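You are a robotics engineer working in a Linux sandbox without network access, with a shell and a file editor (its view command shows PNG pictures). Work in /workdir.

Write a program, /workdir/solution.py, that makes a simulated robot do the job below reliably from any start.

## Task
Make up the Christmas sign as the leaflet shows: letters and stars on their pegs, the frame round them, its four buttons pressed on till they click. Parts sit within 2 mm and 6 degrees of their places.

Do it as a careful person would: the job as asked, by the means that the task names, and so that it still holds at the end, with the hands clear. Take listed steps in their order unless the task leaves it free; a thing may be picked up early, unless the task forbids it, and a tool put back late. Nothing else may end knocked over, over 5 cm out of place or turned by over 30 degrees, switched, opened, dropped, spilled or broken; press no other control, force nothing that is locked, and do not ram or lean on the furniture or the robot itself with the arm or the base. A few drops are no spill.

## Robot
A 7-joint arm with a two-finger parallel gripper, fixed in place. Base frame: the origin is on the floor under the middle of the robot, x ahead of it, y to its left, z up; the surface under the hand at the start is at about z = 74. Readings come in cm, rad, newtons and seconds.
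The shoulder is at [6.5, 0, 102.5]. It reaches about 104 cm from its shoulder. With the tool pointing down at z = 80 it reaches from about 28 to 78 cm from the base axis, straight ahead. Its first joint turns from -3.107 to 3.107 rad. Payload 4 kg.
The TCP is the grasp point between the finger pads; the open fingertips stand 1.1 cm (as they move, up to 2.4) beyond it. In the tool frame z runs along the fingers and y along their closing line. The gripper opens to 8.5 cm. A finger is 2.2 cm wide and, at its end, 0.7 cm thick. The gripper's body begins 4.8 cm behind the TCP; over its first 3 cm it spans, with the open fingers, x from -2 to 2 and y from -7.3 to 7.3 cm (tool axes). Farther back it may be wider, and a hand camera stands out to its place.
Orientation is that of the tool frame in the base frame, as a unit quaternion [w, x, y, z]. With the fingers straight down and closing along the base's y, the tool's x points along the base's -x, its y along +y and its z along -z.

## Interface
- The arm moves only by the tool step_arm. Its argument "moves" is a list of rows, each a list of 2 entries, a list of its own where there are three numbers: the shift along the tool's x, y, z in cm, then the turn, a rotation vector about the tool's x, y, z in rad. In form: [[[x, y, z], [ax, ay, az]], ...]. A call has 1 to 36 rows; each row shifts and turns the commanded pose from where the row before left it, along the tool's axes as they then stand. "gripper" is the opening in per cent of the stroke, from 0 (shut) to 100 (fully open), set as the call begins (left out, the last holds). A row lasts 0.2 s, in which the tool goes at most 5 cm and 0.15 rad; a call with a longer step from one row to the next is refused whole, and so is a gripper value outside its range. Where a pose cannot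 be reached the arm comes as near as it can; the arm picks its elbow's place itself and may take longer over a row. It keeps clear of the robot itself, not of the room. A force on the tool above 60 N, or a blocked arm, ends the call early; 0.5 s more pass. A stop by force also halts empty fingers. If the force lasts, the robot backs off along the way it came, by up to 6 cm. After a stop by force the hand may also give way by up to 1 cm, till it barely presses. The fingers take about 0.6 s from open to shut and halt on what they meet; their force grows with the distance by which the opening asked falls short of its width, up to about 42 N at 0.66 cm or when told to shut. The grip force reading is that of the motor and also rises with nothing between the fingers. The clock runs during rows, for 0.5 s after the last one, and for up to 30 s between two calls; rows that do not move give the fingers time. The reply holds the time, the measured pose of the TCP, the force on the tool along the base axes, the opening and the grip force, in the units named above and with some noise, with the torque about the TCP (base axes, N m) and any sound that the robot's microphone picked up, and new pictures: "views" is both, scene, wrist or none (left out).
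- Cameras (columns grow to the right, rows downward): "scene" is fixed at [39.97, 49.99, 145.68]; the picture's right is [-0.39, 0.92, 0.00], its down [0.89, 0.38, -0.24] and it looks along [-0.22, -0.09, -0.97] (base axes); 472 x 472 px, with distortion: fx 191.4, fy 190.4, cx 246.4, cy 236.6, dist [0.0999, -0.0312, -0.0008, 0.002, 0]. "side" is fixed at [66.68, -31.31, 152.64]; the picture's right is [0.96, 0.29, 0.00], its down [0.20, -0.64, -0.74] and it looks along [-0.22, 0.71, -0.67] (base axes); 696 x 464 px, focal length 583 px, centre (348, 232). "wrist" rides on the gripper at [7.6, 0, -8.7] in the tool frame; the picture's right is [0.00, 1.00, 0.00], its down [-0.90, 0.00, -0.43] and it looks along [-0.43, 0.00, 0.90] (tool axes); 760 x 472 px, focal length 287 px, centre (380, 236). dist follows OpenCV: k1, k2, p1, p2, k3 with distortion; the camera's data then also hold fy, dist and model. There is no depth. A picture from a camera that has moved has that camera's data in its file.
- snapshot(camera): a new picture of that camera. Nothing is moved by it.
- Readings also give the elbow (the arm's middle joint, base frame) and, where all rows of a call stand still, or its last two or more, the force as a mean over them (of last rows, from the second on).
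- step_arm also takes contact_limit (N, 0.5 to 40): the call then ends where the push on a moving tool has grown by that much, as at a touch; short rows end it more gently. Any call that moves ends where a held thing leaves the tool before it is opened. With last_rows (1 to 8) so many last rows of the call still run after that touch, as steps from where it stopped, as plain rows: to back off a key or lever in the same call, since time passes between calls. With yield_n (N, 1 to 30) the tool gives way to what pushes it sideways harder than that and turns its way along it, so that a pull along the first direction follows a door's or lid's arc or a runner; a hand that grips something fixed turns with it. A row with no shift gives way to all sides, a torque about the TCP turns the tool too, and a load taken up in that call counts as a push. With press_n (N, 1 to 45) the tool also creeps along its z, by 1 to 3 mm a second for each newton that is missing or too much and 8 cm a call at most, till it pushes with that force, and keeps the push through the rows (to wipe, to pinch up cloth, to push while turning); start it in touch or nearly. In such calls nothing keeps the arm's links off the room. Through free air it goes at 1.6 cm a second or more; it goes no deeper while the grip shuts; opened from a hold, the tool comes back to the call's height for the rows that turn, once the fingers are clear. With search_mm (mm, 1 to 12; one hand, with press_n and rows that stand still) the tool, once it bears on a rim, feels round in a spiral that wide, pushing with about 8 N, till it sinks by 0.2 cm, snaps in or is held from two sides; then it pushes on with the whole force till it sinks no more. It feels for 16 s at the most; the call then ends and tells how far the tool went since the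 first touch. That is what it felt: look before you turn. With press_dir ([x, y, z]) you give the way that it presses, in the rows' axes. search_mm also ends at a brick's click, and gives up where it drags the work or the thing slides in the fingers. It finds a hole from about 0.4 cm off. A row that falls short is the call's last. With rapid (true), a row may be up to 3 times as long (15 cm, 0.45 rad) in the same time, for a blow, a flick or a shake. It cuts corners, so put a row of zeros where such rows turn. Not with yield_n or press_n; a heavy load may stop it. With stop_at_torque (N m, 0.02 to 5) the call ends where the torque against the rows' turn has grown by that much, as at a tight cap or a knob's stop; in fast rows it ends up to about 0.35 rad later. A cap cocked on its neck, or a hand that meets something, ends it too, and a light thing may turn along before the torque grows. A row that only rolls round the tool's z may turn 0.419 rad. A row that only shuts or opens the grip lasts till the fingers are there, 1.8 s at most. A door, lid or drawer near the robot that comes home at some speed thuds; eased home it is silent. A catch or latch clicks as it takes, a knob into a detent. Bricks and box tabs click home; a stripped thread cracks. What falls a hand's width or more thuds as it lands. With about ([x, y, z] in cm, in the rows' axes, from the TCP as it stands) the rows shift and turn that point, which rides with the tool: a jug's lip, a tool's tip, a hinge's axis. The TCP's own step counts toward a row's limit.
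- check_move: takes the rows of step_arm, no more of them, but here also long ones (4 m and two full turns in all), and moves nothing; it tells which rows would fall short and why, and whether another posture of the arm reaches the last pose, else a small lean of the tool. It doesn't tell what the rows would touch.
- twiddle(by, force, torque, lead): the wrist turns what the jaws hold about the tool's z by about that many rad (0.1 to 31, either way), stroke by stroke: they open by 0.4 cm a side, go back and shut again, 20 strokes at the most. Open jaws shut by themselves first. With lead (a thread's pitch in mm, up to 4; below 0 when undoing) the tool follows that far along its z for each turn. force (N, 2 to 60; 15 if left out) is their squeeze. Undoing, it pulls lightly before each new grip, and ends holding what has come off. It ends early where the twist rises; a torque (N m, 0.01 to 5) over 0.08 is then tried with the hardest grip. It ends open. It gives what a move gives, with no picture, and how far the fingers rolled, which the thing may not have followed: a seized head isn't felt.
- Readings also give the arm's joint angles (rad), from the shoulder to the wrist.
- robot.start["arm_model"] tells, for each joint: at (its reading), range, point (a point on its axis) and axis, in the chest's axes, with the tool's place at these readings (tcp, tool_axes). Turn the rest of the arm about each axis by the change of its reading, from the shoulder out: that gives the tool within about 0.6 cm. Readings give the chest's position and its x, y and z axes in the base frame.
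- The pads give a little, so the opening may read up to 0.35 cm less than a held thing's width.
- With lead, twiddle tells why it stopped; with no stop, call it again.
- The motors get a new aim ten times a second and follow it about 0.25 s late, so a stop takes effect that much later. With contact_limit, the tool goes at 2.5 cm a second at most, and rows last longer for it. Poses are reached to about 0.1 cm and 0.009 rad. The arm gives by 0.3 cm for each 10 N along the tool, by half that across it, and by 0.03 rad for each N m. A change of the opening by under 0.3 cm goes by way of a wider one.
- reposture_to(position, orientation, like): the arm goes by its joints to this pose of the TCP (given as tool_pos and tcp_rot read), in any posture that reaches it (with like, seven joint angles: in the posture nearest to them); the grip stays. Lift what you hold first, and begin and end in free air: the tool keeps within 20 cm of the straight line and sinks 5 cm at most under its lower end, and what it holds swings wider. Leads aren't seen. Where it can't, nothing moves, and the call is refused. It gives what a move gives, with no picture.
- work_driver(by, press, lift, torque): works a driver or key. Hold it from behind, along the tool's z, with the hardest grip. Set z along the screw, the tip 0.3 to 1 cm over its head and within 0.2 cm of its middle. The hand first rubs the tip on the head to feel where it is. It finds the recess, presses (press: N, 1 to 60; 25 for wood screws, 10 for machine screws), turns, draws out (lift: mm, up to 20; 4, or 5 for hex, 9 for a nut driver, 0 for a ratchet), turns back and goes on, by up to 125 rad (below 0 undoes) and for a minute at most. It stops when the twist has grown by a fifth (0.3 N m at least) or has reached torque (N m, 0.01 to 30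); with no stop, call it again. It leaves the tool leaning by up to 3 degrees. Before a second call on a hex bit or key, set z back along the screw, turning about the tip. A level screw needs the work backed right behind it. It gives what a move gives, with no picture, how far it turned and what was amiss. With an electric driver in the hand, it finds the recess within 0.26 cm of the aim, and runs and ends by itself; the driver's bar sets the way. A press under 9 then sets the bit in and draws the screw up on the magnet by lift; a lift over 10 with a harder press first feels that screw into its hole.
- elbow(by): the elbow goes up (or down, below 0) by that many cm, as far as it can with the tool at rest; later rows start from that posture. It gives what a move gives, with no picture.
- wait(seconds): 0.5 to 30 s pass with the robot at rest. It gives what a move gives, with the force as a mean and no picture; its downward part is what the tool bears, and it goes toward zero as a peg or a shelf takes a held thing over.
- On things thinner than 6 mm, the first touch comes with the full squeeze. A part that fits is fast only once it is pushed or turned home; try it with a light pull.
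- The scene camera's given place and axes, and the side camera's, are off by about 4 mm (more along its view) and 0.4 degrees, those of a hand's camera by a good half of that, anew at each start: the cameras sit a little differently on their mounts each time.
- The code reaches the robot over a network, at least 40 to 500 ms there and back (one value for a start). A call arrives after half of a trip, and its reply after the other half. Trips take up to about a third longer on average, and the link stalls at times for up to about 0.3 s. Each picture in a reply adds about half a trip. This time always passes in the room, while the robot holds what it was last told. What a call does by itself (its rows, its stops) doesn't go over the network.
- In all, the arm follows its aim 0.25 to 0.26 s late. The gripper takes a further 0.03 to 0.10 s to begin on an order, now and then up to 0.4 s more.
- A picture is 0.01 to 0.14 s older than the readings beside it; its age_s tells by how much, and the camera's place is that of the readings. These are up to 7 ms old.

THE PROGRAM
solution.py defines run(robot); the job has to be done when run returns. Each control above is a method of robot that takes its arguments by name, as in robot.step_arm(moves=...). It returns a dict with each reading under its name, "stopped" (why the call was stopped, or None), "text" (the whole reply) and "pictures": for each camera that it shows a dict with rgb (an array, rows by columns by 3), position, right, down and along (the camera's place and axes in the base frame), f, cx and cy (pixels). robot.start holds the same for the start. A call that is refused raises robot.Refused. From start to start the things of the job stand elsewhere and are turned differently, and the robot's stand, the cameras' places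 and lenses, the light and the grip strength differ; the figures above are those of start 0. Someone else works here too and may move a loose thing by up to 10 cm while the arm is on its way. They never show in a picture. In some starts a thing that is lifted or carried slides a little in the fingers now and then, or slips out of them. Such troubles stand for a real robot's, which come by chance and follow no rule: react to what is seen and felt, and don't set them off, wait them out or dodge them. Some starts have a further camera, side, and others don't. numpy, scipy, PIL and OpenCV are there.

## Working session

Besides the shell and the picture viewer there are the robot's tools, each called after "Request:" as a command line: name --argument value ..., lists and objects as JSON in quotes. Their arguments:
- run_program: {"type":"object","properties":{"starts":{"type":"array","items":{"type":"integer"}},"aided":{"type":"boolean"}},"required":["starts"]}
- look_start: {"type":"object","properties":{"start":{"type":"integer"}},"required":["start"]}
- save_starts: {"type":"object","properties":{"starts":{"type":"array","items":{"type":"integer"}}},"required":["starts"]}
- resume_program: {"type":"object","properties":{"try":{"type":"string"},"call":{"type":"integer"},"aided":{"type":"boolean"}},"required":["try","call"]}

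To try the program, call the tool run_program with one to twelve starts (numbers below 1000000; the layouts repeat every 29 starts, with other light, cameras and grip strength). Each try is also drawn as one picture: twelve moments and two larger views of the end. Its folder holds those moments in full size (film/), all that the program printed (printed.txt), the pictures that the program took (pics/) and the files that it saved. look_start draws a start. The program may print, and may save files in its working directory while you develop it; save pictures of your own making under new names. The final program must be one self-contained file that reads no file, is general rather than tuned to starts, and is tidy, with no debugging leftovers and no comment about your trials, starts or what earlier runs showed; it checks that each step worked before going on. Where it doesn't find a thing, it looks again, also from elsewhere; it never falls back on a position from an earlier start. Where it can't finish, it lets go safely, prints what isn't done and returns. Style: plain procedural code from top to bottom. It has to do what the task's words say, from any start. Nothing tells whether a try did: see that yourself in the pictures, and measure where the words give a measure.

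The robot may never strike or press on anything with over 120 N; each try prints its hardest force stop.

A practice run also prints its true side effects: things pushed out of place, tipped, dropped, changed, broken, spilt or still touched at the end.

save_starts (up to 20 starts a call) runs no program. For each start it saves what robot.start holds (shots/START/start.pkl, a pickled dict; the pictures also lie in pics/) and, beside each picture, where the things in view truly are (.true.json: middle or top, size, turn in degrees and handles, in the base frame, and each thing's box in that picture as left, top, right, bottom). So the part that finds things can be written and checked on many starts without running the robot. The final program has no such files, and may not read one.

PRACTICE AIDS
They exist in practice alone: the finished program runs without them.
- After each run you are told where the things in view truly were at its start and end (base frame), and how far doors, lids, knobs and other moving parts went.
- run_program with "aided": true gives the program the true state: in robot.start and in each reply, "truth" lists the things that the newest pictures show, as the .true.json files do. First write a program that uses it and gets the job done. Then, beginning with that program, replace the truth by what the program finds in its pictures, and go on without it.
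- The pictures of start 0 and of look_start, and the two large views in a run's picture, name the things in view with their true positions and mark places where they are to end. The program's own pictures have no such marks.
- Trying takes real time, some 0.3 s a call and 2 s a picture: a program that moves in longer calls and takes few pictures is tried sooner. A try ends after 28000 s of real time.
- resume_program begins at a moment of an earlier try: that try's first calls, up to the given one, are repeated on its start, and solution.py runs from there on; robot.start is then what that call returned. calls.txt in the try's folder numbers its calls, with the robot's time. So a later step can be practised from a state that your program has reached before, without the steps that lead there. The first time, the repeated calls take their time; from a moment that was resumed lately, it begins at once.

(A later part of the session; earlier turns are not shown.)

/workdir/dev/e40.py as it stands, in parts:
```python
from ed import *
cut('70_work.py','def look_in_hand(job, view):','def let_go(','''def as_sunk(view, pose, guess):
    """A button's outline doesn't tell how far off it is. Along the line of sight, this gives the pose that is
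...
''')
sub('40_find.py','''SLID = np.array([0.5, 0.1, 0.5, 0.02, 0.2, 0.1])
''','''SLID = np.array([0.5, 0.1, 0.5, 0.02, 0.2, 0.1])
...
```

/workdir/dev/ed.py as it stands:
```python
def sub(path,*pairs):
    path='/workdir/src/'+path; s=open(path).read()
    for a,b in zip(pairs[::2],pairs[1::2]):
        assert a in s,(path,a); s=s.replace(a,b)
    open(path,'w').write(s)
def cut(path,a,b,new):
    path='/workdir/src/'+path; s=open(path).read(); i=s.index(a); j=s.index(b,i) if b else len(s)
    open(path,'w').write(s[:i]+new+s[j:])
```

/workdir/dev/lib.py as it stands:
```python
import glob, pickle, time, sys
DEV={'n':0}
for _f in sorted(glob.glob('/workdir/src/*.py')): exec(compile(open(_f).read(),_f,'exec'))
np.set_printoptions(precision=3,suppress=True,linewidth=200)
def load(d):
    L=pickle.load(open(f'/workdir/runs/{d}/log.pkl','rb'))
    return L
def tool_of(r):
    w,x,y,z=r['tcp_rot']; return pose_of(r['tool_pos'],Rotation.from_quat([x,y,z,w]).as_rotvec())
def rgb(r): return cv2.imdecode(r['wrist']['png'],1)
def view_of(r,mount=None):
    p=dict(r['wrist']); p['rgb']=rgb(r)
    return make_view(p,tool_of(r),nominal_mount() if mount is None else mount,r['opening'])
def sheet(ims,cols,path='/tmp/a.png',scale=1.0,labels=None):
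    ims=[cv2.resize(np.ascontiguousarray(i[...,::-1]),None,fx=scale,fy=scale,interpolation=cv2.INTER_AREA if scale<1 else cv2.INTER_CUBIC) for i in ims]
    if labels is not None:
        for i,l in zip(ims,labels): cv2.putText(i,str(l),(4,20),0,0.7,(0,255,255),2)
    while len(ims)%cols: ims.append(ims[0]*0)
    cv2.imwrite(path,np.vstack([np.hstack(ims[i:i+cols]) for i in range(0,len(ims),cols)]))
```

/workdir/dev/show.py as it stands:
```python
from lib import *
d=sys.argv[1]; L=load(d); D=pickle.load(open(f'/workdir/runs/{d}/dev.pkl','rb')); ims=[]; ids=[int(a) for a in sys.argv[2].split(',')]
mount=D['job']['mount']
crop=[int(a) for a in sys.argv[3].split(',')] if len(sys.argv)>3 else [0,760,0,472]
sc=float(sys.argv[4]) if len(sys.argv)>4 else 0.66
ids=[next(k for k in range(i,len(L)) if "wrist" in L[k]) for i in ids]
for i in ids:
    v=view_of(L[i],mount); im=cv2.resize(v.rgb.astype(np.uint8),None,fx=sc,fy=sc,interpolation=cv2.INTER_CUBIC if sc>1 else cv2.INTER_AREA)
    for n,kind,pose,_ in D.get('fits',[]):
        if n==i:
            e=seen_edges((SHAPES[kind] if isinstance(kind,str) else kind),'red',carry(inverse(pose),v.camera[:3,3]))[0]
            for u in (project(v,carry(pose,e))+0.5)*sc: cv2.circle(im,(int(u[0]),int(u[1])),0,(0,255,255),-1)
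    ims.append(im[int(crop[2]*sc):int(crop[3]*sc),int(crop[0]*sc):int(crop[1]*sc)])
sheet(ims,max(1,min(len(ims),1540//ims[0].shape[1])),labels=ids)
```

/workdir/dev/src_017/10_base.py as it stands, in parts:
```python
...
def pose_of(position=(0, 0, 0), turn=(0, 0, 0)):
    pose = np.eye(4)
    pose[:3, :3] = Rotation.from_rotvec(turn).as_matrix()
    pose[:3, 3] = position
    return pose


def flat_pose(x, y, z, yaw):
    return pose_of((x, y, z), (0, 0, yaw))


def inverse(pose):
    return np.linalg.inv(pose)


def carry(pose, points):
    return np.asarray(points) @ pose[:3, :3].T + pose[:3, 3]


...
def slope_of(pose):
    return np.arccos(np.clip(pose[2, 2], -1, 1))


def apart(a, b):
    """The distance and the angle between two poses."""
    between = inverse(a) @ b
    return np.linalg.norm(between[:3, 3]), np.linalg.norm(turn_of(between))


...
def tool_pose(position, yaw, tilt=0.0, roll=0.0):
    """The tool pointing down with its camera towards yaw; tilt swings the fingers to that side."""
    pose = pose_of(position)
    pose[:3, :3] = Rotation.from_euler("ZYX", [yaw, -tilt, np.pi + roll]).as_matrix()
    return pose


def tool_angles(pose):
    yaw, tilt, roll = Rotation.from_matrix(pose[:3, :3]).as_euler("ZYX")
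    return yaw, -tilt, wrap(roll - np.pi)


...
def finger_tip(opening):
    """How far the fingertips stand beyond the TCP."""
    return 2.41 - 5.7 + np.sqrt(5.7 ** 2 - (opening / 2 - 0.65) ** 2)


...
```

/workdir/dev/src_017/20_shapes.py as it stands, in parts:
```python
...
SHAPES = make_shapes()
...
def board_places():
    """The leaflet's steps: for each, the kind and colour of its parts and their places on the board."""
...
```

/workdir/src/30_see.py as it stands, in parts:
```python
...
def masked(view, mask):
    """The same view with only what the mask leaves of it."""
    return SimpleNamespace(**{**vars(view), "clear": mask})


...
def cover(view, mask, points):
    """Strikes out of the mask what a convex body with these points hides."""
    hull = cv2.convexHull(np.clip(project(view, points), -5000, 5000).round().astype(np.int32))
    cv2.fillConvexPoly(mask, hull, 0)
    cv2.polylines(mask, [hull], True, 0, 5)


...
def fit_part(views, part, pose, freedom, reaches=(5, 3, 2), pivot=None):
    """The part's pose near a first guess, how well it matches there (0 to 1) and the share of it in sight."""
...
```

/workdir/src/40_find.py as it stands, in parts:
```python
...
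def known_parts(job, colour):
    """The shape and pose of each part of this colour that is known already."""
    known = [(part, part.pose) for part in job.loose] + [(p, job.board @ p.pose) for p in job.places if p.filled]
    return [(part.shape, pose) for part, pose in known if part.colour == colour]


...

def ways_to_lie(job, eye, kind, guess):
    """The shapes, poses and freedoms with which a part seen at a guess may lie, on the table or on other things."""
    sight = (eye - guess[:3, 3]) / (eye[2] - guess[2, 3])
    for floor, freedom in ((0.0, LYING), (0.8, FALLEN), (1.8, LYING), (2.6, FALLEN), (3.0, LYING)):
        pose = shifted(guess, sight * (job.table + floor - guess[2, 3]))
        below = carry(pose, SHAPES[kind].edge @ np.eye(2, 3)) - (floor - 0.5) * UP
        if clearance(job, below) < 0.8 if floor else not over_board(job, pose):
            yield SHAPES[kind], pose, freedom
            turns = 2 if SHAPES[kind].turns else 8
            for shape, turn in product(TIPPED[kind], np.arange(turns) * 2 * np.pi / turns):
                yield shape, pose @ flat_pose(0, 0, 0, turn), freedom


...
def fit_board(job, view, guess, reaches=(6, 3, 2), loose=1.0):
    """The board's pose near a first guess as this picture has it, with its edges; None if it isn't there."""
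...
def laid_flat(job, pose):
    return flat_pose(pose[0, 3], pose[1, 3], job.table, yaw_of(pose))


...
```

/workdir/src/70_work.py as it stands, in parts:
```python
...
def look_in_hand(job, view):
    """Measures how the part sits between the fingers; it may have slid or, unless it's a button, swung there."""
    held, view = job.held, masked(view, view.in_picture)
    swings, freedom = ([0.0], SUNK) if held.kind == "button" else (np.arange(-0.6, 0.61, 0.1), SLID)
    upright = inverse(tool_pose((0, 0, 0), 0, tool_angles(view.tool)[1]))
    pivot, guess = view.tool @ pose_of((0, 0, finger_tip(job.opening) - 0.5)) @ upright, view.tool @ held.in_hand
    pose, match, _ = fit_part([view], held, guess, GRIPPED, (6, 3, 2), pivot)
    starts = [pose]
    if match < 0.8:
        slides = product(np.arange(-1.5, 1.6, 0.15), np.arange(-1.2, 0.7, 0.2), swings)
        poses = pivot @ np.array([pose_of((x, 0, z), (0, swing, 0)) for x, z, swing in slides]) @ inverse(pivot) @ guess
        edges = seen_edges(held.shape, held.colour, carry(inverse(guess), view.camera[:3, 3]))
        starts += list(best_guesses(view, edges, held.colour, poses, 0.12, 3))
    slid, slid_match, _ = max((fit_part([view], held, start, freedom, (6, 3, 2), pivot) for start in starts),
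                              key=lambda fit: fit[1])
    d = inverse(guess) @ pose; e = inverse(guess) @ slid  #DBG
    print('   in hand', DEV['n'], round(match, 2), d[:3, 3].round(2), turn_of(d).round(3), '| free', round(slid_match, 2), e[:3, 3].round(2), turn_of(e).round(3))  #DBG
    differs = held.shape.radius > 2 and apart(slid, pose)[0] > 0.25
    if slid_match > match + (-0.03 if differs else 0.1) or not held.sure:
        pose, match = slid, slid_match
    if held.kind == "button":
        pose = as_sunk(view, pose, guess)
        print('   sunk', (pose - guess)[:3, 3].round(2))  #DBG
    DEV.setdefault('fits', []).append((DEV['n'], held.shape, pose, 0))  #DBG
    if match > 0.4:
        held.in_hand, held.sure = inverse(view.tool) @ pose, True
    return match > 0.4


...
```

View /tmp/a.png

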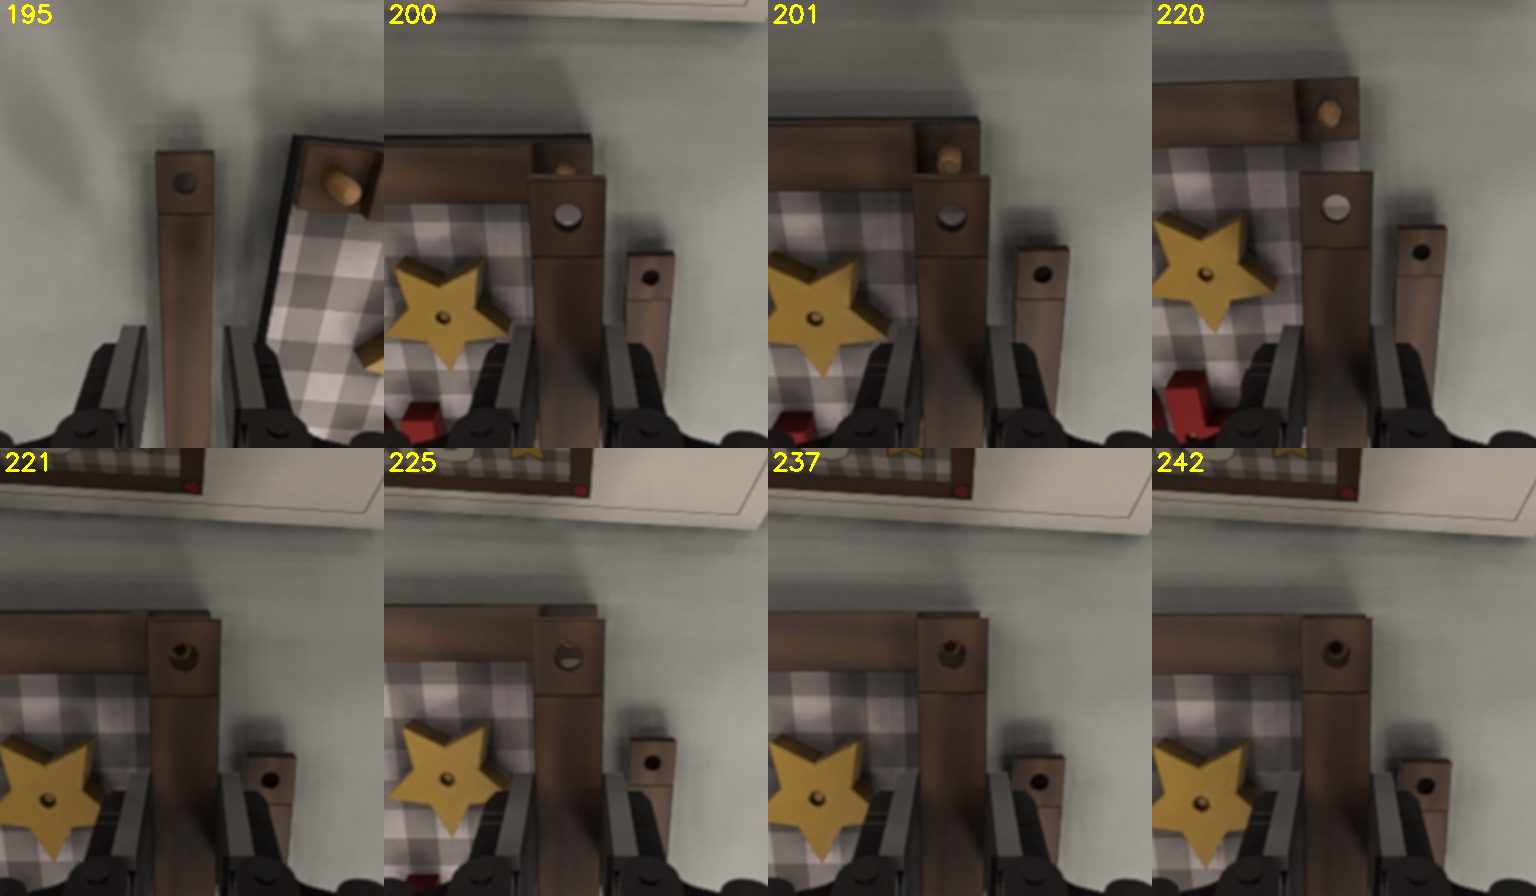

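```bash
cd /workdir/dev; cat > t27.py <<'E'
from lib import *
import io,contextlib
cases=[]
for f in sorted(glob.glob('/workdir/runs/01[3-9]*/log.pkl')+glob.glob('/workdir/runs/02*/log.pkl')):
    run=f.split('/')[3]
    L=load(run); D=pickle.load(open(f'/workdir/runs/{run}/dev.pkl','rb')); J=D['job']
    kind=None; picks=[]; filled=[]; mine=[]
    places=[p for s in board_places() for p in s]
    for l in open(f'/workdir/runs/{run}/dbg.txt'):
        w=l.split()
        if not w: continue
        if ' cost ' in l: colour=w[0]; kind=w[1]+(' strip' if w[2]=='strip' else ''); touched=False
        if w[0]=='pregrasp':
            n=int(w[1]); fit=[x for x in D['fits'] if x[0]==n][-1]; picks.append((n,kind,colour,fit[2]))
        if w[0]=='poke': touched=True
        if w[0]=='verify' and float(w[2])>0.5:
            v=[x for x in D['fits'] if x[0]==int(w[1])][-1][2]
            filled.append(int(np.argmin([np.linalg.norm((J['board']@p.pose-v)[:3,3])+9*(p.kind!=kind) for p in places])))
        if w[:2]==['in','hand']:
            g=next(k for k in range(n,len(L)) if L[k]['call'][1].get('gripper')==0)
            ih=inverse(tool_of(L[g]))@fit[2]; ih[1,3]-=0
            i=int(w[2]); r=L[i]
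            if 'wrist' not in r or slope_of(fit[2])>0.02: continue
            after=inverse(tool_of(r))@[x for x in D['fits'] if x[0]==i][-1][2]
            mine.append(dict(run=run,i=i,n=n,r={k:r[k] for k in('wrist','tool_pos','tcp_rot','opening')},in_hand=ih,after=after,mount=J['mount'],touched=touched,kind=kind,colour=colour,filled=list(filled),board=J['board'],table=J['table']))
    for c in mine:
        c['loose']=[p[1:] for p in picks if p[0]>c['n'] and np.linalg.norm((p[3]-next(q for q in picks if q[0]==c['n'])[3])[:3,3])>1.5]
        ps=[p for s in board_places() for p in s]
        for k in c['filled']: ps[k].filled=True
        job=SimpleNamespace(places=ps,held=SimpleNamespace(in_hand=c['after'],shape=SHAPES[c['kind']]),table=c['table'])
        with contextlib.redirect_stdout(io.StringIO()): b=fit_board(job,view_of(c['r'],c['mount']),c['board'],(9,5,3,2))
        if b is not None: c['board']=laid_flat(job,b.pose)
    cases+=mine
pickle.dump(cases,open('/tmp/hand.pkl','wb')); print(len(cases),{k:sum(c['kind']==k for c in cases) for k in SHAPES})
E
python3 t27.py
cat > t28.py <<'E'
from lib import *
import io,contextlib
cases=pickle.load(open('/tmp/hand.pkl','rb'))
kinds=sys.argv[1].split(','); offs=[tuple(map(float,o.split(','))) for o in sys.argv[2:]] or [(0,0,0)]
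for kind in kinds:
 for off in offs:
  E=[]
  for c in cases:
    if not c['kind'].startswith(kind) or c['touched']: continue
    v=view_of(c['r'],c['mount']); true=c['in_hand']; S=SHAPES[c['kind']]
    ps=[p for s in board_places() for p in s]
    for k in c['filled']: ps[k].filled=True
    up=inverse(tool_pose((0,0,0),0,tool_angles(v.tool)[1])); piv=pose_of((0,0,finger_tip(c['r']['opening'])-0.5))@up
    believed=piv@inverse(pose_of((off[0],0,off[1]),(0,off[2],0)))@inverse(piv)@true
    job=SimpleNamespace(opening=c['r']['opening'],places=ps,board=c['board'],loose=[SimpleNamespace(kind=k,colour=col,shape=SHAPES[k],pose=p) for k,col,p in c['loose']],held=SimpleNamespace(kind=c['kind'],colour=c['colour'],shape=S,in_hand=believed,sure=True))
    with contextlib.redirect_stdout(io.StringIO()) as s: ok=look_in_hand(job,v)
    holes=np.c_[S.holes,np.zeros(len(S.holes))] if len(S.holes) else np.zeros((1,3))
    d=carry(inverse(piv)@job.held.in_hand,holes)-carry(inverse(piv)@true,holes)
    e=(np.abs(d[:,0]).max(),d[np.abs(d[:,2]).argmax(),2],ok); E.append(e)
    if off==(0,0,0) and (not ok or e[0]>0.12 or abs(e[1])>0.3): print('  ',c['run'][:3],c['run'][9:],c['i'],c['colour'],round(tool_angles(v.tool)[1],2),ok,np.round(e[:2],2),' '.join(s.getvalue().split('\n')[0].split()[3:])[:95])
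  E=np.array(E); print(kind,off,len(E),'ok %.2f'%E[:,2].mean(),'x',np.percentile(E[:,0],[50,90,100]).round(2),'bad',((E[:,0]>0.15)&(E[:,2]>0)).sum(),'z',np.percentile(E[:,1],[0,10,50,90,100]).round(2))
E
time python3 t28.py short,long,star,H,O
```

```text
337 {'H': 53, 'O': 56, 'star': 37, 'long strip': 66, 'short strip': 58, 'button': 67, 'board': 0}
   020 49 189 brown 0.0 True [ 0.01 -0.6 ] 0.46 [-0.08 -0.06 -0.04] [-0. 0.004 0.012] | free 0.8 [-0.01 -0.02 -0.55] [-0.008 0.006 0.012]
   020 49 190 brown 0.01 True [ 0.   -0.56] 0.45 [-0.08 -0.05 -0.05] [-0. 0.003 0.012] | free 0.83 [-0.01 -0.01 -0.55] [-0.005 0.001 0.012]
short (0, 0, 0) 58 ok 1.00 x [0.01 0.02 0.04] bad 0 z [-0.6  -0.04 -0.01  0.01  0.04]
   014 23 182 brown -0.3 True [1.19 0.02] 0.35 [-0.03 -0.12 0.02] [ 0. 0.003 -0.005] | free 0.6 [-1.19 -0.12 0.01] [-0.003 0.001 -0.005]
   020 49 130 brown 0.24 True [ 1.08 -0.05] 0.35 [-0. 0.02 -0.01] [-0.001 0.001 0.002] | free 0.8 [-1.08 0.02 -0.03] [0.005 0.002 0.002]
long (0, 0, 0) 66 ok 1.00 x [0.02 0.04 1.19] bad 2 z [-0.2  -0.08 -0.02  0.02  0.09]
   013 17 112 yellow -0.0 True [ 0.15 -0.25] 0.77 [ 0.04 -0.01 -0.02] [ 0.002 -0.003 0.013] | free 0.87 [-0.12 -0.1 -0.25] [-0. 0.005 0.016]
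   014 26 139 yellow 0.0 True [0.16 0.01] 0.79 [-0.18 -0.02 0.01] [0.001 0.001 0.023] | free 0.84 [-0.22 -0.03 -0.04] [0.008 0.01 0.018]
   020 41 116 yellow -0.0 True [ 0.21 -0.23] 0.79 [-0.08 0.04 -0.02] [ 0. -0.002 0.007] | free 0.87 [-0.24 -0.03 -0.23] [0.008 0.015 0.002]
star (0, 0, 0) 33 ok 1.00 x [0.02 0.07 0.21] bad 3 z [-0.25 -0.02 -0.01 -0.    0.01]
   013 11 28 red 0.01 True [ 0.14 -0.05] 0.98 [-0.14 -0.16 -0.04] [ 0.001 -0.002 -0.008] | free 1.0 [-0.2 -0.16 -0.11] [ 0.005 0.006 -0.
   014 26 38 red -0.0 True [ 0.12 -1.11] 0.24 [-0.2 0.01 -0.03] [0. 0.001 0.024] | free 1.0 [ 0.1 -0.02 -0.88] [-0.011 0.158 0.021]
   014 26 39 red -0.16 True [ 0.27 -1.08] 0.27 [-0.22 0.03 0.01] [ 0.006 -0. 0.031] | free 1.0 [ 0.12 -0.02 -0.89] [-0.011 0.151 0.02 ]
   019 42 50 green 0.0 True [ 0.14 -0.04] 0.95 [-0.14 -0.1 -0.03] [ 0. 0.004 -0.008] | free 0.99 [-0.24 -0.1 -0.13] [ 0.003 0.021 -0.011]
   020 42 23 red 0.0 True [ 0.14 -0.93] 0.37 [-0.19 0.01 -0.03] [ 0. -0.003 0.006] | free 0.96 [ 0.11 -0.01 -0.64] [-0.004 -0.205 0.003
   020 42 24 red 0.2 True [ 0.04 -0.96] 0.38 [-0.17 0.02 -0.06] [-0. -0.003 0.005] | free 0.96 [ 0.12 -0.01 -0.65] [-0.006 -0.21 0.003]
H (0, 0, 0) 53 ok 1.00 x [0.04 0.1  0.27] bad 1 z [-1.11 -0.28 -0.02  0.01  0.02]
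   014 21 74 green -0.0 True [0.1  0.36] 0.65 [ 0.27 -0.16 0.13] [ 0. -0.013 -0.001] | free 0.95 [ 0.1 -0.16 0.35] [-0.002 -0.009 0. ]
   014 23 40 red 0.0 True [0.13 0.12] 0.94 [-0.13 0. 0.1 ] [-0.001 0.01 -0.001] | free 0.96 [-0.06 0. 0.19] [-0.003 0.012 0.001]
   014 23 113 white -0.0 True [0.07 0.41] 0.5 [ 0.29 -0.02 0.12] [-0. -0.015 -0.004] | free 0.78 [0.07 0.01 0.39] [ 0.002 -0.011 0.002]
   014 26 92 green -0.0 True [0.2 0.3] 0.79 [-0.33 0. 0.12] [-0. 0.013 -0.002] | free 0.94 [-0.2 0.01 0.28] [-0.001 0.013 -0.003]
O (0, 0, 0) 51 ok 1.00 x [0.03 0.07 0.2 ] bad 1 z [-0.21 -0.06 -0.04 -0.01  0.41]
real	0m33.643s
user	0m33.395s
sys	0m0.644s
```

```bash
cd /workdir/dev; echo BEFORE; python3 t28.py short,long,star 0.6,0,0 -0.6,0,0 0,0.4,0 0,0.3,0.08 | cut -c1-150; cp -r ../src src_020
cat > e41.py <<'E'
from ed import *
sub('40_find.py','''def ways_to_lie(''','''def past_like_parts(job, view):
    """The view without the known parts of the held part's colour: before them it has no edges, and theirs mislead."""
    mask = view.in_picture.copy()
    for shape, pose in known_parts(job, job.held.colour):
        cover(view, mask, carry(pose, shape.hull[::3]))
    return masked(view, mask)


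def ways_to_lie(''')
sub('70_work.py','held, view = job.held, masked(view, view.in_picture)','held, view = job.held, past_like_parts(job, view)',
'''    slid, slid_match, _ = max((fit_part([view], held, start, freedom, (6, 3, 2), pivot) for start in starts),
                              key=lambda fit: fit[1])
''','''    fits = [fit_part([view], held, start, freedom, (6, 3, 2), pivot)[:2] for start in starts]
    slid_match, _, slid = max((fit_match - 0.15 * np.linalg.norm((fitted - guess)[:2, 3]), k, fitted)
                              for k, (fitted, fit_match) in enumerate(fits))
''',
'''    differs = held.shape.radius > 2 and apart(slid, pose)[0] > 0.25
''','''    differs = (held.shape.radius > 5 or apart(pose, guess)[0] > 0.15) and apart(slid, pose)[0] > 0.25
''')
E
PYTHONPATH=.:$PYTHONPATH python3 e41.py; echo AFTER; python3 t28.py short,long,star,button 0,0,0  0.6,0,0 -0.6,0,0 0,0.4,0 0,0.3,0.08 | cut -c1-150;  python3 t28.py H,O | cut -c1-150
```

```text
BEFORE
short (0.6, 0.0, 0.0) 58 ok 1.00 x [0.01 0.55 1.06] bad 7 z [-0.65 -0.42 -0.04  0.02  0.72]
short (-0.6, 0.0, 0.0) 58 ok 1.00 x [0.01 0.11 1.06] bad 2 z [-0.64 -0.22 -0.04  0.02  0.08]
short (0.0, 0.4, 0.0) 58 ok 1.00 x [0.01 0.04 1.06] bad 1 z [-0.65 -0.39 -0.04  0.01  0.07]
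short (0.0, 0.3, 0.08) 58 ok 1.00 x [0.01 0.04 1.06] bad 4 z [-0.94 -0.42 -0.04  0.02  0.08]
long (0.6, 0.0, 0.0) 66 ok 1.00 x [0.02 0.04 1.19] bad 2 z [-0.81 -0.29 -0.08  0.05  0.25]
long (-0.6, 0.0, 0.0) 66 ok 1.00 x [0.02 0.61 2.1 ] bad 14 z [-0.81 -0.28 -0.08  0.04  0.23]
long (0.0, 0.4, 0.0) 66 ok 1.00 x [0.02 0.07 1.19] bad 2 z [-0.81 -0.39 -0.08  0.05  0.25]
long (0.0, 0.3, 0.08) 66 ok 1.00 x [0.02 0.05 1.07] bad 2 z [-1.62 -0.29 -0.08  0.05  0.23]
star (0.6, 0.0, 0.0) 33 ok 1.00 x [0.04 0.14 0.22] bad 3 z [-0.25 -0.17 -0.04 -0.02  0.11]
star (-0.6, 0.0, 0.0) 33 ok 1.00 x [0.06 0.15 0.21] bad 4 z [-0.27 -0.2  -0.06 -0.    0.1 ]
star (0.0, 0.4, 0.0) 33 ok 1.00 x [0.06 0.24 0.31] bad 8 z [-0.38 -0.37 -0.11 -0.03  0.11]
star (0.0, 0.3, 0.08) 33 ok 1.00 x [0.06 0.15 0.23] bad 4 z [-0.26 -0.23 -0.12 -0.04  0.1 ]
AFTER
   020 49 189 brown 0.0 True [ 0.01 -0.6 ] 0.45 [-0.08 -0.06 -0.04] [-0. 0.003 0.012] | free 0.87 [-0.01 -0.02 -0.55] [-0.008 0.006 0.012]
   020 49 190 brown 0.01 True [ 0.01 -0.56] 0.47 [-0.08 -0.05 -0.05] [-0. 0.003 0.011] | free 0.9 [-0.01 -0.02 -0.53] [-0.006 0.004 0.012]
short (0.0, 0.0, 0.0) 58 ok 1.00 x [0.01 0.02 0.04] bad 0 z [-0.6  -0.03 -0.02  0.01  0.03]
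short (0.6, 0.0, 0.0) 58 ok 1.00 x [0.6  0.63 0.68] bad 50 z [-0.84 -0.33 -0.03 -0.01  0.07]
short (-0.6, 0.0, 0.0) 58 ok 1.00 x [0.01 0.12 0.66] bad 3 z [-0.6  -0.2  -0.04  0.03  0.07]
short (0.0, 0.4, 0.0) 58 ok 1.00 x [0.01 0.03 0.07] bad 0 z [-0.46 -0.23 -0.04  0.02  0.08]
short (0.0, 0.3, 0.08) 58 ok 1.00 x [0.01 0.15 0.56] bad 6 z [-0.95 -0.34 -0.04  0.02  0.08]
   014 23 182 brown -0.3 True [1.19 0.02] 0.35 [-0.03 -0.12 0.02] [ 0. 0.003 -0.005] | free 0.42 [-1.19 -0.12 0. ] [-0.002 0.001 -0.005]
   020 49 130 brown 0.24 True [ 1.08 -0.05] 0.35 [-0. 0.02 -0.01] [-0.001 0.001 0.002] | free 0.64 [-1.08 0.02 -0.03] [0.005 0.002 0.002]
long (0.0, 0.0, 0.0) 66 ok 1.00 x [0.02 0.04 1.19] bad 2 z [-0.2  -0.08 -0.02  0.02  0.09]
long (0.6, 0.0, 0.0) 66 ok 1.00 x [0.02 0.04 1.07] bad 2 z [-0.81 -0.28 -0.08  0.05  0.26]
long (-0.6, 0.0, 0.0) 66 ok 1.00 x [0.02 0.61 1.79] bad 22 z [-0.36 -0.26 -0.08  0.04  0.23]
long (0.0, 0.4, 0.0) 66 ok 1.00 x [0.02 0.07 1.19] bad 2 z [-0.81 -0.39 -0.09  0.05  0.26]
long (0.0, 0.3, 0.08) 66 ok 1.00 x [0.02 0.05 1.07] bad 2 z [-1.62 -0.28 -0.08  0.06  0.26]
   014 26 139 yellow 0.0 True [0.16 0.01] 0.79 [-0.18 -0.02 0.01] [0.001 0.001 0.023] | free 0.8 [-0.22 -0.03 -0.04] [0.008 0.01 0.018]
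star (0.0, 0.0, 0.0) 33 ok 1.00 x [0.02 0.06 0.16] bad 1 z [-0.03 -0.02 -0.01 -0.    0.01]
star (0.6, 0.0, 0.0) 33 ok 1.00 x [0.04 0.14 0.22] bad 4 z [-0.25 -0.19 -0.05 -0.02 -0.01]
star (-0.6, 0.0, 0.0) 33 ok 1.00 x [0.06 0.15 0.21] bad 4 z [-0.26 -0.19 -0.05 -0.    0.1 ]
star (0.0, 0.4, 0.0) 33 ok 1.00 x [0.08 0.24 0.31] bad 8 z [-0.38 -0.38 -0.36 -0.04  0.11]
star (0.0, 0.3, 0.08) 33 ok 1.00 x [0.07 0.16 0.21] bad 4 z [-0.36 -0.25 -0.14 -0.04  0.1 ]
   019 42 221 red 0.24 False [0. 0.] 0.2 [-0. 0.05 -0. ] [ 0. -0. 0.001] | free 0.19 [-0. 0.05 0.01] [ 0. -0. 0.001]
   019 42 224 red 0.36 False [ 0. -0.] 0.0 [0. 0. 0.] [ 0. -0. -0.] | free -0.0 [0. 0. 0.] [ 0. -0. -0.]
   019 42 277 red 0.24 False [0. 0.] 0.2 [ 0.05 0.06 -0. ] [ 0. -0. -0.002] | free 0.19 [ 0.07 0.06 -0.02] [ 0. -0. -0.002]
   019 42 280 red 0.81 False [0. 0.] 0.2 [-0.06 0.02 -0.03] [-0.002 0.006 0.009] | free 0.19 [-0.03 -0.02 -0.13] [-0.002 0.006 0.009
   019 42 283 red 0.89 False [ 0. -0.] 0.0 [ 0.07 -0.06 0.06] [ 0.005 -0.013 -0.018] | free -0.01 [ 0.12 -0.2 -0.2 ] [-0. 0. -0.]
   019 42 406 red 0.31 False [0. 0.] 0.2 [-0.06 -0.02 -0. ] [-0. -0. 0.001] | free 0.18 [-0.07 -0.15 -0.27] [ 0. -0. -0.]
button (0.0, 0.0, 0.0) 67 ok 0.91 x [0.   0.01 0.01] bad 0 z [-0.15 -0.04  0.    0.05  0.1 ]
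button (0.6, 0.0, 0.0) 67 ok 0.91 x [0.57 0.59 0.6 ] bad 60 z [-1.7  -0.92 -0.77 -0.26  0.88]
button (-0.6, 0.0, 0.0) 67 ok 0.88 x [0.57 0.6  0.6 ] bad 58 z [-0.73  0.    0.8   1.06  1.82]
button (0.0, 0.4, 0.0) 67 ok 0.91 x [0.01 0.02 0.04] bad 0 z [-0.4  -0.25 -0.02  0.03  0.08]
button (0.0, 0.3, 0.08) 67 ok 0.91 x [0.08 0.1  0.11] bad 0 z [-0.29 -0.2   0.03  0.09  0.23]
   013 11 28 red 0.01 True [ 0.14 -0.05] 0.98 [-0.14 -0.16 -0.04] [ 0.001 -0.002 -0.008] | free 0.96 [-0.2 -0.16 -0.11] [ 0.005 0.006 -0
   014 26 38 red -0.0 True [ 0.12 -1.11] 0.24 [-0.2 0.01 -0.03] [0. 0.001 0.024] | free 0.98 [ 0.1 -0.02 -0.88] [-0.011 0.158 0.021]
   014 26 39 red -0.16 True [ 0.27 -1.08] 0.27 [-0.22 0.03 0.01] [ 0.006 -0. 0.031] | free 0.96 [ 0.12 -0.02 -0.89] [-0.011 0.151 0.02 ]
   019 42 50 green 0.0 True [ 0.14 -0.04] 0.95 [-0.14 -0.1 -0.03] [ 0. 0.004 -0.008] | free 0.95 [-0.24 -0.1 -0.13] [ 0.003 0.021 -0.011]
   020 42 23 red 0.0 True [ 0.14 -0.93] 0.37 [-0.19 0.01 -0.03] [ 0. -0.003 0.006] | free 0.94 [ 0.11 -0.01 -0.64] [-0.004 -0.205 0.003
   020 42 24 red 0.2 True [ 0.04 -0.96] 0.38 [-0.17 0.02 -0.06] [-0. -0.003 0.005] | free 0.95 [ 0.12 -0.01 -0.65] [-0.006 -0.21 0.003]
H (0, 0, 0) 53 ok 1.00 x [0.04 0.1  0.27] bad 1 z [-1.11 -0.28 -0.02  0.01  0.02]
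   013 6 85 white -0.15 True [ 0.12 -0.13] 0.77 [-0.01 0.01 -0.02] [0. 0. 0.001] | free 0.92 [-0.12 0. -0.1 ] [-0.003 0.018 0.001]
   014 21 74 green -0.0 True [0.1  0.36] 0.65 [ 0.27 -0.16 0.13] [ 0. -0.013 -0.001] | free 0.93 [ 0.1 -0.16 0.35] [-0.002 -0.009 0. ]
   014 23 40 red 0.0 True [0.13 0.12] 0.94 [-0.13 0. 0.1 ] [-0.001 0.01 -0.001] | free 0.95 [-0.06 0. 0.19] [-0.003 0.012 0.001]
   014 23 113 white -0.0 True [0.09 0.4 ] 0.53 [ 0.26 -0.04 0.05] [-0.002 -0.001 -0.014] | free 0.79 [0.09 0.01 0.38] [ 0.001 -0.017 0.00
   014 26 92 green -0.0 True [0.2 0.3] 0.79 [-0.33 0. 0.12] [-0. 0.013 -0.002] | free 0.91 [-0.2 0.01 0.28] [-0.001 0.013 -0.003]
O (0, 0, 0) 51 ok 1.00 x [0.03 0.09 0.2 ] bad 1 z [-0.2  -0.07 -0.04 -0.01  0.4 ]
```

```bash
cd /workdir/dev; cat > e42.py <<'E'
from ed import *
cut('40_find.py','def past_like_parts','def ways_to_lie(','''def past_like_parts(job, view):
    """The view without the loose parts of the held part's colour: before them it has no edges, and theirs mislead."""
    mask = view.in_picture.copy()
    for part in job.loose:
        if part.colour == job.held.colour:
            cover(view, mask, carry(part.pose, part.shape.hull[::3]))
    return masked(view, mask)


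''')
E
PYTHONPATH=.:$PYTHONPATH python3 e42.py
python3 - <<'E'
from lib import *
cases=pickle.load(open('/tmp/hand.pkl','rb'))
for c in cases:
    if c['run']=='020_start49' and c['kind']=='long strip': c['loose'].append(('short strip','brown',flat_pose(62.0,17.2,74.03,np.radians(45))))
    if c['run']=='019_start42' and c['kind']=='button': c['loose']=[]
pickle.dump(cases,open('/tmp/hand.pkl','wb'))
E
python3 t28.py short,long 0,0,0  0.6,0,0 -0.6,0,0 0,0.4,0 0,0.3,0.08 | cut -c1-150;  python3 t28.py H,O,star,button | grep -v '^ '; python3 show.py 014_start23 182,183,184 180,580,0,400 1.25; grep -A12 'in hand 182' ../runs/014_start23/dbg.txt | cut -c1-120
```

```text
   020 49 189 brown 0.0 True [ 0.01 -0.6 ] 0.46 [-0.08 -0.06 -0.04] [-0. 0.004 0.012] | free 0.8 [-0.01 -0.02 -0.55] [-0.008 0.006 0.012]
   020 49 190 brown 0.01 True [ 0.   -0.56] 0.45 [-0.08 -0.05 -0.05] [-0. 0.003 0.012] | free 0.83 [-0.01 -0.01 -0.55] [-0.005 0.001 0.012]
short (0.0, 0.0, 0.0) 58 ok 1.00 x [0.01 0.02 0.04] bad 0 z [-0.6  -0.04 -0.01  0.01  0.04]
short (0.6, 0.0, 0.0) 58 ok 1.00 x [0.01 0.64 0.84] bad 8 z [-0.6  -0.42 -0.04  0.02  0.72]
short (-0.6, 0.0, 0.0) 58 ok 1.00 x [0.01 0.15 0.67] bad 6 z [-0.6  -0.17 -0.04  0.03  0.07]
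short (0.0, 0.4, 0.0) 58 ok 1.00 x [0.01 0.03 0.07] bad 0 z [-0.46 -0.26 -0.04  0.01  0.07]
short (0.0, 0.3, 0.08) 58 ok 1.00 x [0.01 0.04 0.83] bad 3 z [-0.94 -0.52 -0.04  0.02  0.08]
   014 23 182 brown -0.3 True [1.19 0.02] 0.35 [-0.03 -0.12 0.02] [ 0. 0.003 -0.005] | free 0.42 [-1.19 -0.12 0. ] [-0.002 0.001 -0.005]
long (0.0, 0.0, 0.0) 66 ok 1.00 x [0.02 0.03 1.19] bad 1 z [-0.2  -0.08 -0.02  0.02  0.09]
long (0.6, 0.0, 0.0) 66 ok 1.00 x [0.02 0.05 0.84] bad 3 z [-0.81 -0.28 -0.08  0.05  0.26]
long (-0.6, 0.0, 0.0) 66 ok 1.00 x [0.02 0.61 1.79] bad 23 z [-0.36 -0.25 -0.08  0.04  0.23]
long (0.0, 0.4, 0.0) 66 ok 1.00 x [0.02 0.07 1.19] bad 1 z [-0.81 -0.39 -0.09  0.05  0.26]
long (0.0, 0.3, 0.08) 66 ok 1.00 x [0.02 0.04 0.88] bad 1 z [-1.62 -0.28 -0.08  0.06  0.26]
H (0, 0, 0) 53 ok 1.00 x [0.04 0.1  0.27] bad 1 z [-1.11 -0.28 -0.02  0.01  0.02]
O (0, 0, 0) 51 ok 1.00 x [0.03 0.06 0.2 ] bad 1 z [-0.07 -0.06 -0.04 -0.01  0.41]
star (0, 0, 0) 33 ok 1.00 x [0.02 0.06 0.16] bad 1 z [-0.03 -0.02 -0.01 -0.    0.01]
button (0, 0, 0) 67 ok 1.00 x [0.   0.01 0.02] bad 0 z [-0.17 -0.04  0.01  0.08  0.23]
   in hand 182 0.35 [-0.03  0.03  0.02] [ 0.     0.003 -0.003] | free 0.35 [-0.04  0.03  0.03] [ 0.001  0.006 -0.003]
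   put down 182 0.2 [27.6 58.8 76.9] [ 0.42 -0.3   0.  ]
   found 189 False [19.63 55.27 74.01] 0.0 0.99
brown long strip t 600.7 cost 1.4 grip [6.8 0.  2.8] [ 0.   -0.15  0.  ] [ 0.2  0.7 -1.3  1.7  0.4  0.9  0.7]
   elbow [0.515, 0.456, -0.541, 1.676, -0.222, 0.869, 1.234] (np.float64(0.15272084069434297), np.float64(0.004065697044
   pregrasp 191 0.96 [0.035 0.   ]
   settle 0.071 0.09
   grip 1.83 1.8 28.3 [ 0.   0.  -0.3] [0.133 0.005]
   in hand 196 0.91 [0.01 0.02 0.01] [ 0.002  0.001 -0.004] | free 0.91 [0.02 0.04 0.02] [ 0.015  0.002 -0.005]
   board fit 171 171 marks 5 5
   board off [ 0.013  0.015 -0.01 ] [0.0003 0.0002 0.002 ]
   in hand 197 0.9 [-0.    0.   -0.01] [ 0.001 -0.     0.   ] | free 0.91 [-0.01  0.01 -0.02] [0.007 0.    0.   ]
   board fit 150 151 marks 5 5
```

View /tmp/a.png

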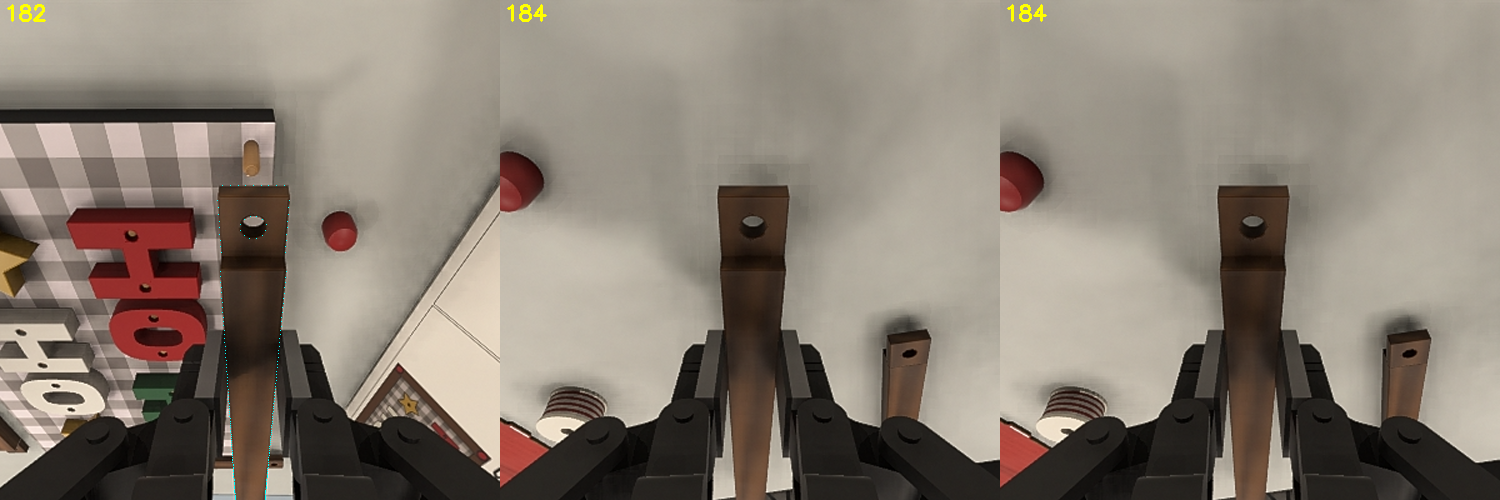

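```bash
cd /workdir/dev; for p in 0.0 0.07; do sed -i "s/fit_match - [0-9.]* \* np/fit_match - $p * np/" ../src/70_work.py; echo $p; python3 t28.py short,long 0,0,0  0.6,0,0 -0.6,0,0 0,0.4,0 0,0.3,0.08 0,0,-0.14 0,0,0.14 | grep -v '^ ' | cut -c1-150; done
```

```text
0.0
short (0.0, 0.0, 0.0) 58 ok 1.00 x [0.01 0.02 0.04] bad 0 z [-0.6  -0.04 -0.01  0.01  0.04]
short (0.6, 0.0, 0.0) 58 ok 1.00 x [0.01 0.55 1.06] bad 7 z [-0.65 -0.42 -0.04  0.02  0.72]
short (-0.6, 0.0, 0.0) 58 ok 1.00 x [0.01 0.11 1.06] bad 2 z [-0.64 -0.22 -0.04  0.02  0.08]
short (0.0, 0.4, 0.0) 58 ok 1.00 x [0.01 0.04 1.06] bad 1 z [-0.65 -0.39 -0.04  0.01  0.07]
short (0.0, 0.3, 0.08) 58 ok 1.00 x [0.01 0.04 1.73] bad 4 z [-0.99 -0.52 -0.04  0.02  0.08]
short (0.0, 0.0, -0.14) 58 ok 1.00 x [0.01 0.03 0.74] bad 1 z [-0.59 -0.21 -0.03  0.02  0.08]
short (0.0, 0.0, 0.14) 58 ok 1.00 x [0.01 0.03 0.85] bad 2 z [-0.6  -0.24 -0.04  0.02  0.08]
long (0.0, 0.0, 0.0) 66 ok 1.00 x [0.02 0.03 1.19] bad 1 z [-0.2  -0.08 -0.02  0.02  0.09]
long (0.6, 0.0, 0.0) 66 ok 1.00 x [0.02 0.04 1.19] bad 3 z [-0.81 -0.28 -0.08  0.05  0.26]
long (-0.6, 0.0, 0.0) 66 ok 1.00 x [0.02 0.61 2.09] bad 20 z [-0.36 -0.25 -0.08  0.04  0.21]
long (0.0, 0.4, 0.0) 66 ok 1.00 x [0.02 0.07 1.19] bad 1 z [-0.81 -0.39 -0.09  0.05  0.26]
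long (0.0, 0.3, 0.08) 66 ok 1.00 x [0.02 0.05 0.88] bad 1 z [-1.62 -0.28 -0.08  0.06  0.26]
long (0.0, 0.0, -0.14) 66 ok 1.00 x [0.02 0.04 1.14] bad 2 z [-0.81 -0.29 -0.09  0.06  0.24]
long (0.0, 0.0, 0.14) 66 ok 1.00 x [0.02 0.05 0.38] bad 2 z [-0.81 -0.28 -0.08  0.06  0.25]
0.07
short (0.0, 0.0, 0.0) 58 ok 1.00 x [0.01 0.02 0.04] bad 0 z [-0.6  -0.04 -0.01  0.01  0.04]
short (0.6, 0.0, 0.0) 58 ok 1.00 x [0.01 0.55 1.06] bad 7 z [-0.65 -0.41 -0.04  0.02  0.72]
short (-0.6, 0.0, 0.0) 58 ok 1.00 x [0.01 0.11 0.6 ] bad 2 z [-0.6  -0.2  -0.04  0.02  0.08]
short (0.0, 0.4, 0.0) 58 ok 1.00 x [0.01 0.03 0.07] bad 0 z [-0.46 -0.26 -0.04  0.01  0.07]
short (0.0, 0.3, 0.08) 58 ok 1.00 x [0.01 0.04 0.83] bad 3 z [-0.94 -0.42 -0.04  0.02  0.08]
short (0.0, 0.0, -0.14) 58 ok 1.00 x [0.01 0.03 0.04] bad 0 z [-0.59 -0.2  -0.03  0.02  0.07]
short (0.0, 0.0, 0.14) 58 ok 1.00 x [0.01 0.03 0.62] bad 1 z [-0.6  -0.22 -0.04  0.02  0.07]
long (0.0, 0.0, 0.0) 66 ok 1.00 x [0.02 0.03 1.19] bad 1 z [-0.2  -0.08 -0.02  0.02  0.09]
long (0.6, 0.0, 0.0) 66 ok 1.00 x [0.02 0.05 0.84] bad 3 z [-0.81 -0.28 -0.08  0.05  0.26]
long (-0.6, 0.0, 0.0) 66 ok 1.00 x [0.02 0.61 1.79] bad 20 z [-0.36 -0.25 -0.08  0.05  0.23]
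long (0.0, 0.4, 0.0) 66 ok 1.00 x [0.02 0.07 1.19] bad 1 z [-0.81 -0.39 -0.09  0.05  0.26]
long (0.0, 0.3, 0.08) 66 ok 1.00 x [0.02 0.04 0.88] bad 1 z [-1.62 -0.28 -0.08  0.06  0.26]
long (0.0, 0.0, -0.14) 66 ok 1.00 x [0.02 0.04 1.14] bad 2 z [-0.81 -0.28 -0.09  0.05  0.24]
long (0.0, 0.0, 0.14) 66 ok 1.00 x [0.02 0.04 0.38] bad 1 z [-0.81 -0.28 -0.09  0.06  0.25]
```

```bash
cd /workdir; diff -r dev/src_017 src
```

```text
diff -r dev/src_017/40_find.py src/40_find.py
8a9
> SUNK = np.array([0.5, 0.1, 0.5, 0.0, 0.0, 0.0])
75a77,85
> 
> 
> def past_like_parts(job, view):
>     """The view without the loose parts of the held part's colour: before them it has no edges, and theirs mislead."""
>     mask = view.in_picture.copy()
>     for part in job.loose:
>         if part.colour == job.held.colour:
>             cover(view, mask, carry(part.pose, part.shape.hull[::3]))
>     return masked(view, mask)
diff -r dev/src_017/70_work.py src/70_work.py
82a83,91
> def as_sunk(view, pose, guess):
>     """A button's outline doesn't tell how far off it is. Along the line of sight, this gives the pose that is
>     most nearly straight under or over the guess."""
>     middle, spread = 0.8 * UP, np.array([0.05, 0.05, 0.3])
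>     sight = unit((carry(pose, middle) - view.camera[:3, 3]) / spread)
>     offset = (carry(pose, middle) - carry(guess, middle)) / spread
>     return shifted(pose, -(offset @ sight) * sight * spread)
> 
> 
84,85c93,95
<     """Measures how the part sits between the fingers; it may have slid or swung there."""
<     held, view = job.held, masked(view, view.in_picture)
---
>     """Measures how the part sits between the fingers; it may have slid or, unless it's a button, swung there."""
>     held, view = job.held, past_like_parts(job, view)
>     swings, freedom = ([0.0], SUNK) if held.kind == "button" else (np.arange(-0.6, 0.61, 0.1), SLID)
91c101
<         slides = product(np.arange(-1.5, 1.6, 0.15), np.arange(-1.2, 0.7, 0.2), np.arange(-0.6, 0.61, 0.1))
---
>         slides = product(np.arange(-1.5, 1.6, 0.15), np.arange(-1.2, 0.7, 0.2), swings)
95,96c105,107
<     slid, slid_match, _ = max((fit_part([view], held, start, SLID, (6, 3, 2), pivot) for start in starts),
<                               key=lambda fit: fit[1])
---
>     fits = [fit_part([view], held, start, freedom, (6, 3, 2), pivot)[:2] for start in starts]
>     slid_match, _, slid = max((fit_match - 0.07 * np.linalg.norm((fitted - guess)[:2, 3]), k, fitted)
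>                               for k, (fitted, fit_match) in enumerate(fits))
99c110
<     differs = held.shape.radius > 2 and apart(slid, pose)[0] > 0.25
---
>     differs = (held.shape.radius > 5 or apart(pose, guess)[0] > 0.15) and apart(slid, pose)[0] > 0.25
101a113,115
>     if held.kind == "button":
>         pose = as_sunk(view, pose, guess)
>         print('   sunk', (pose - guess)[:3, 3].round(2))  #DBG
240c254
<     for _ in range(5):
---
>     for _ in range(8):
265a280,281
>         if not clicked(job) and job.held.misses < 2:
>             miss(job, "the button didn't click")
```

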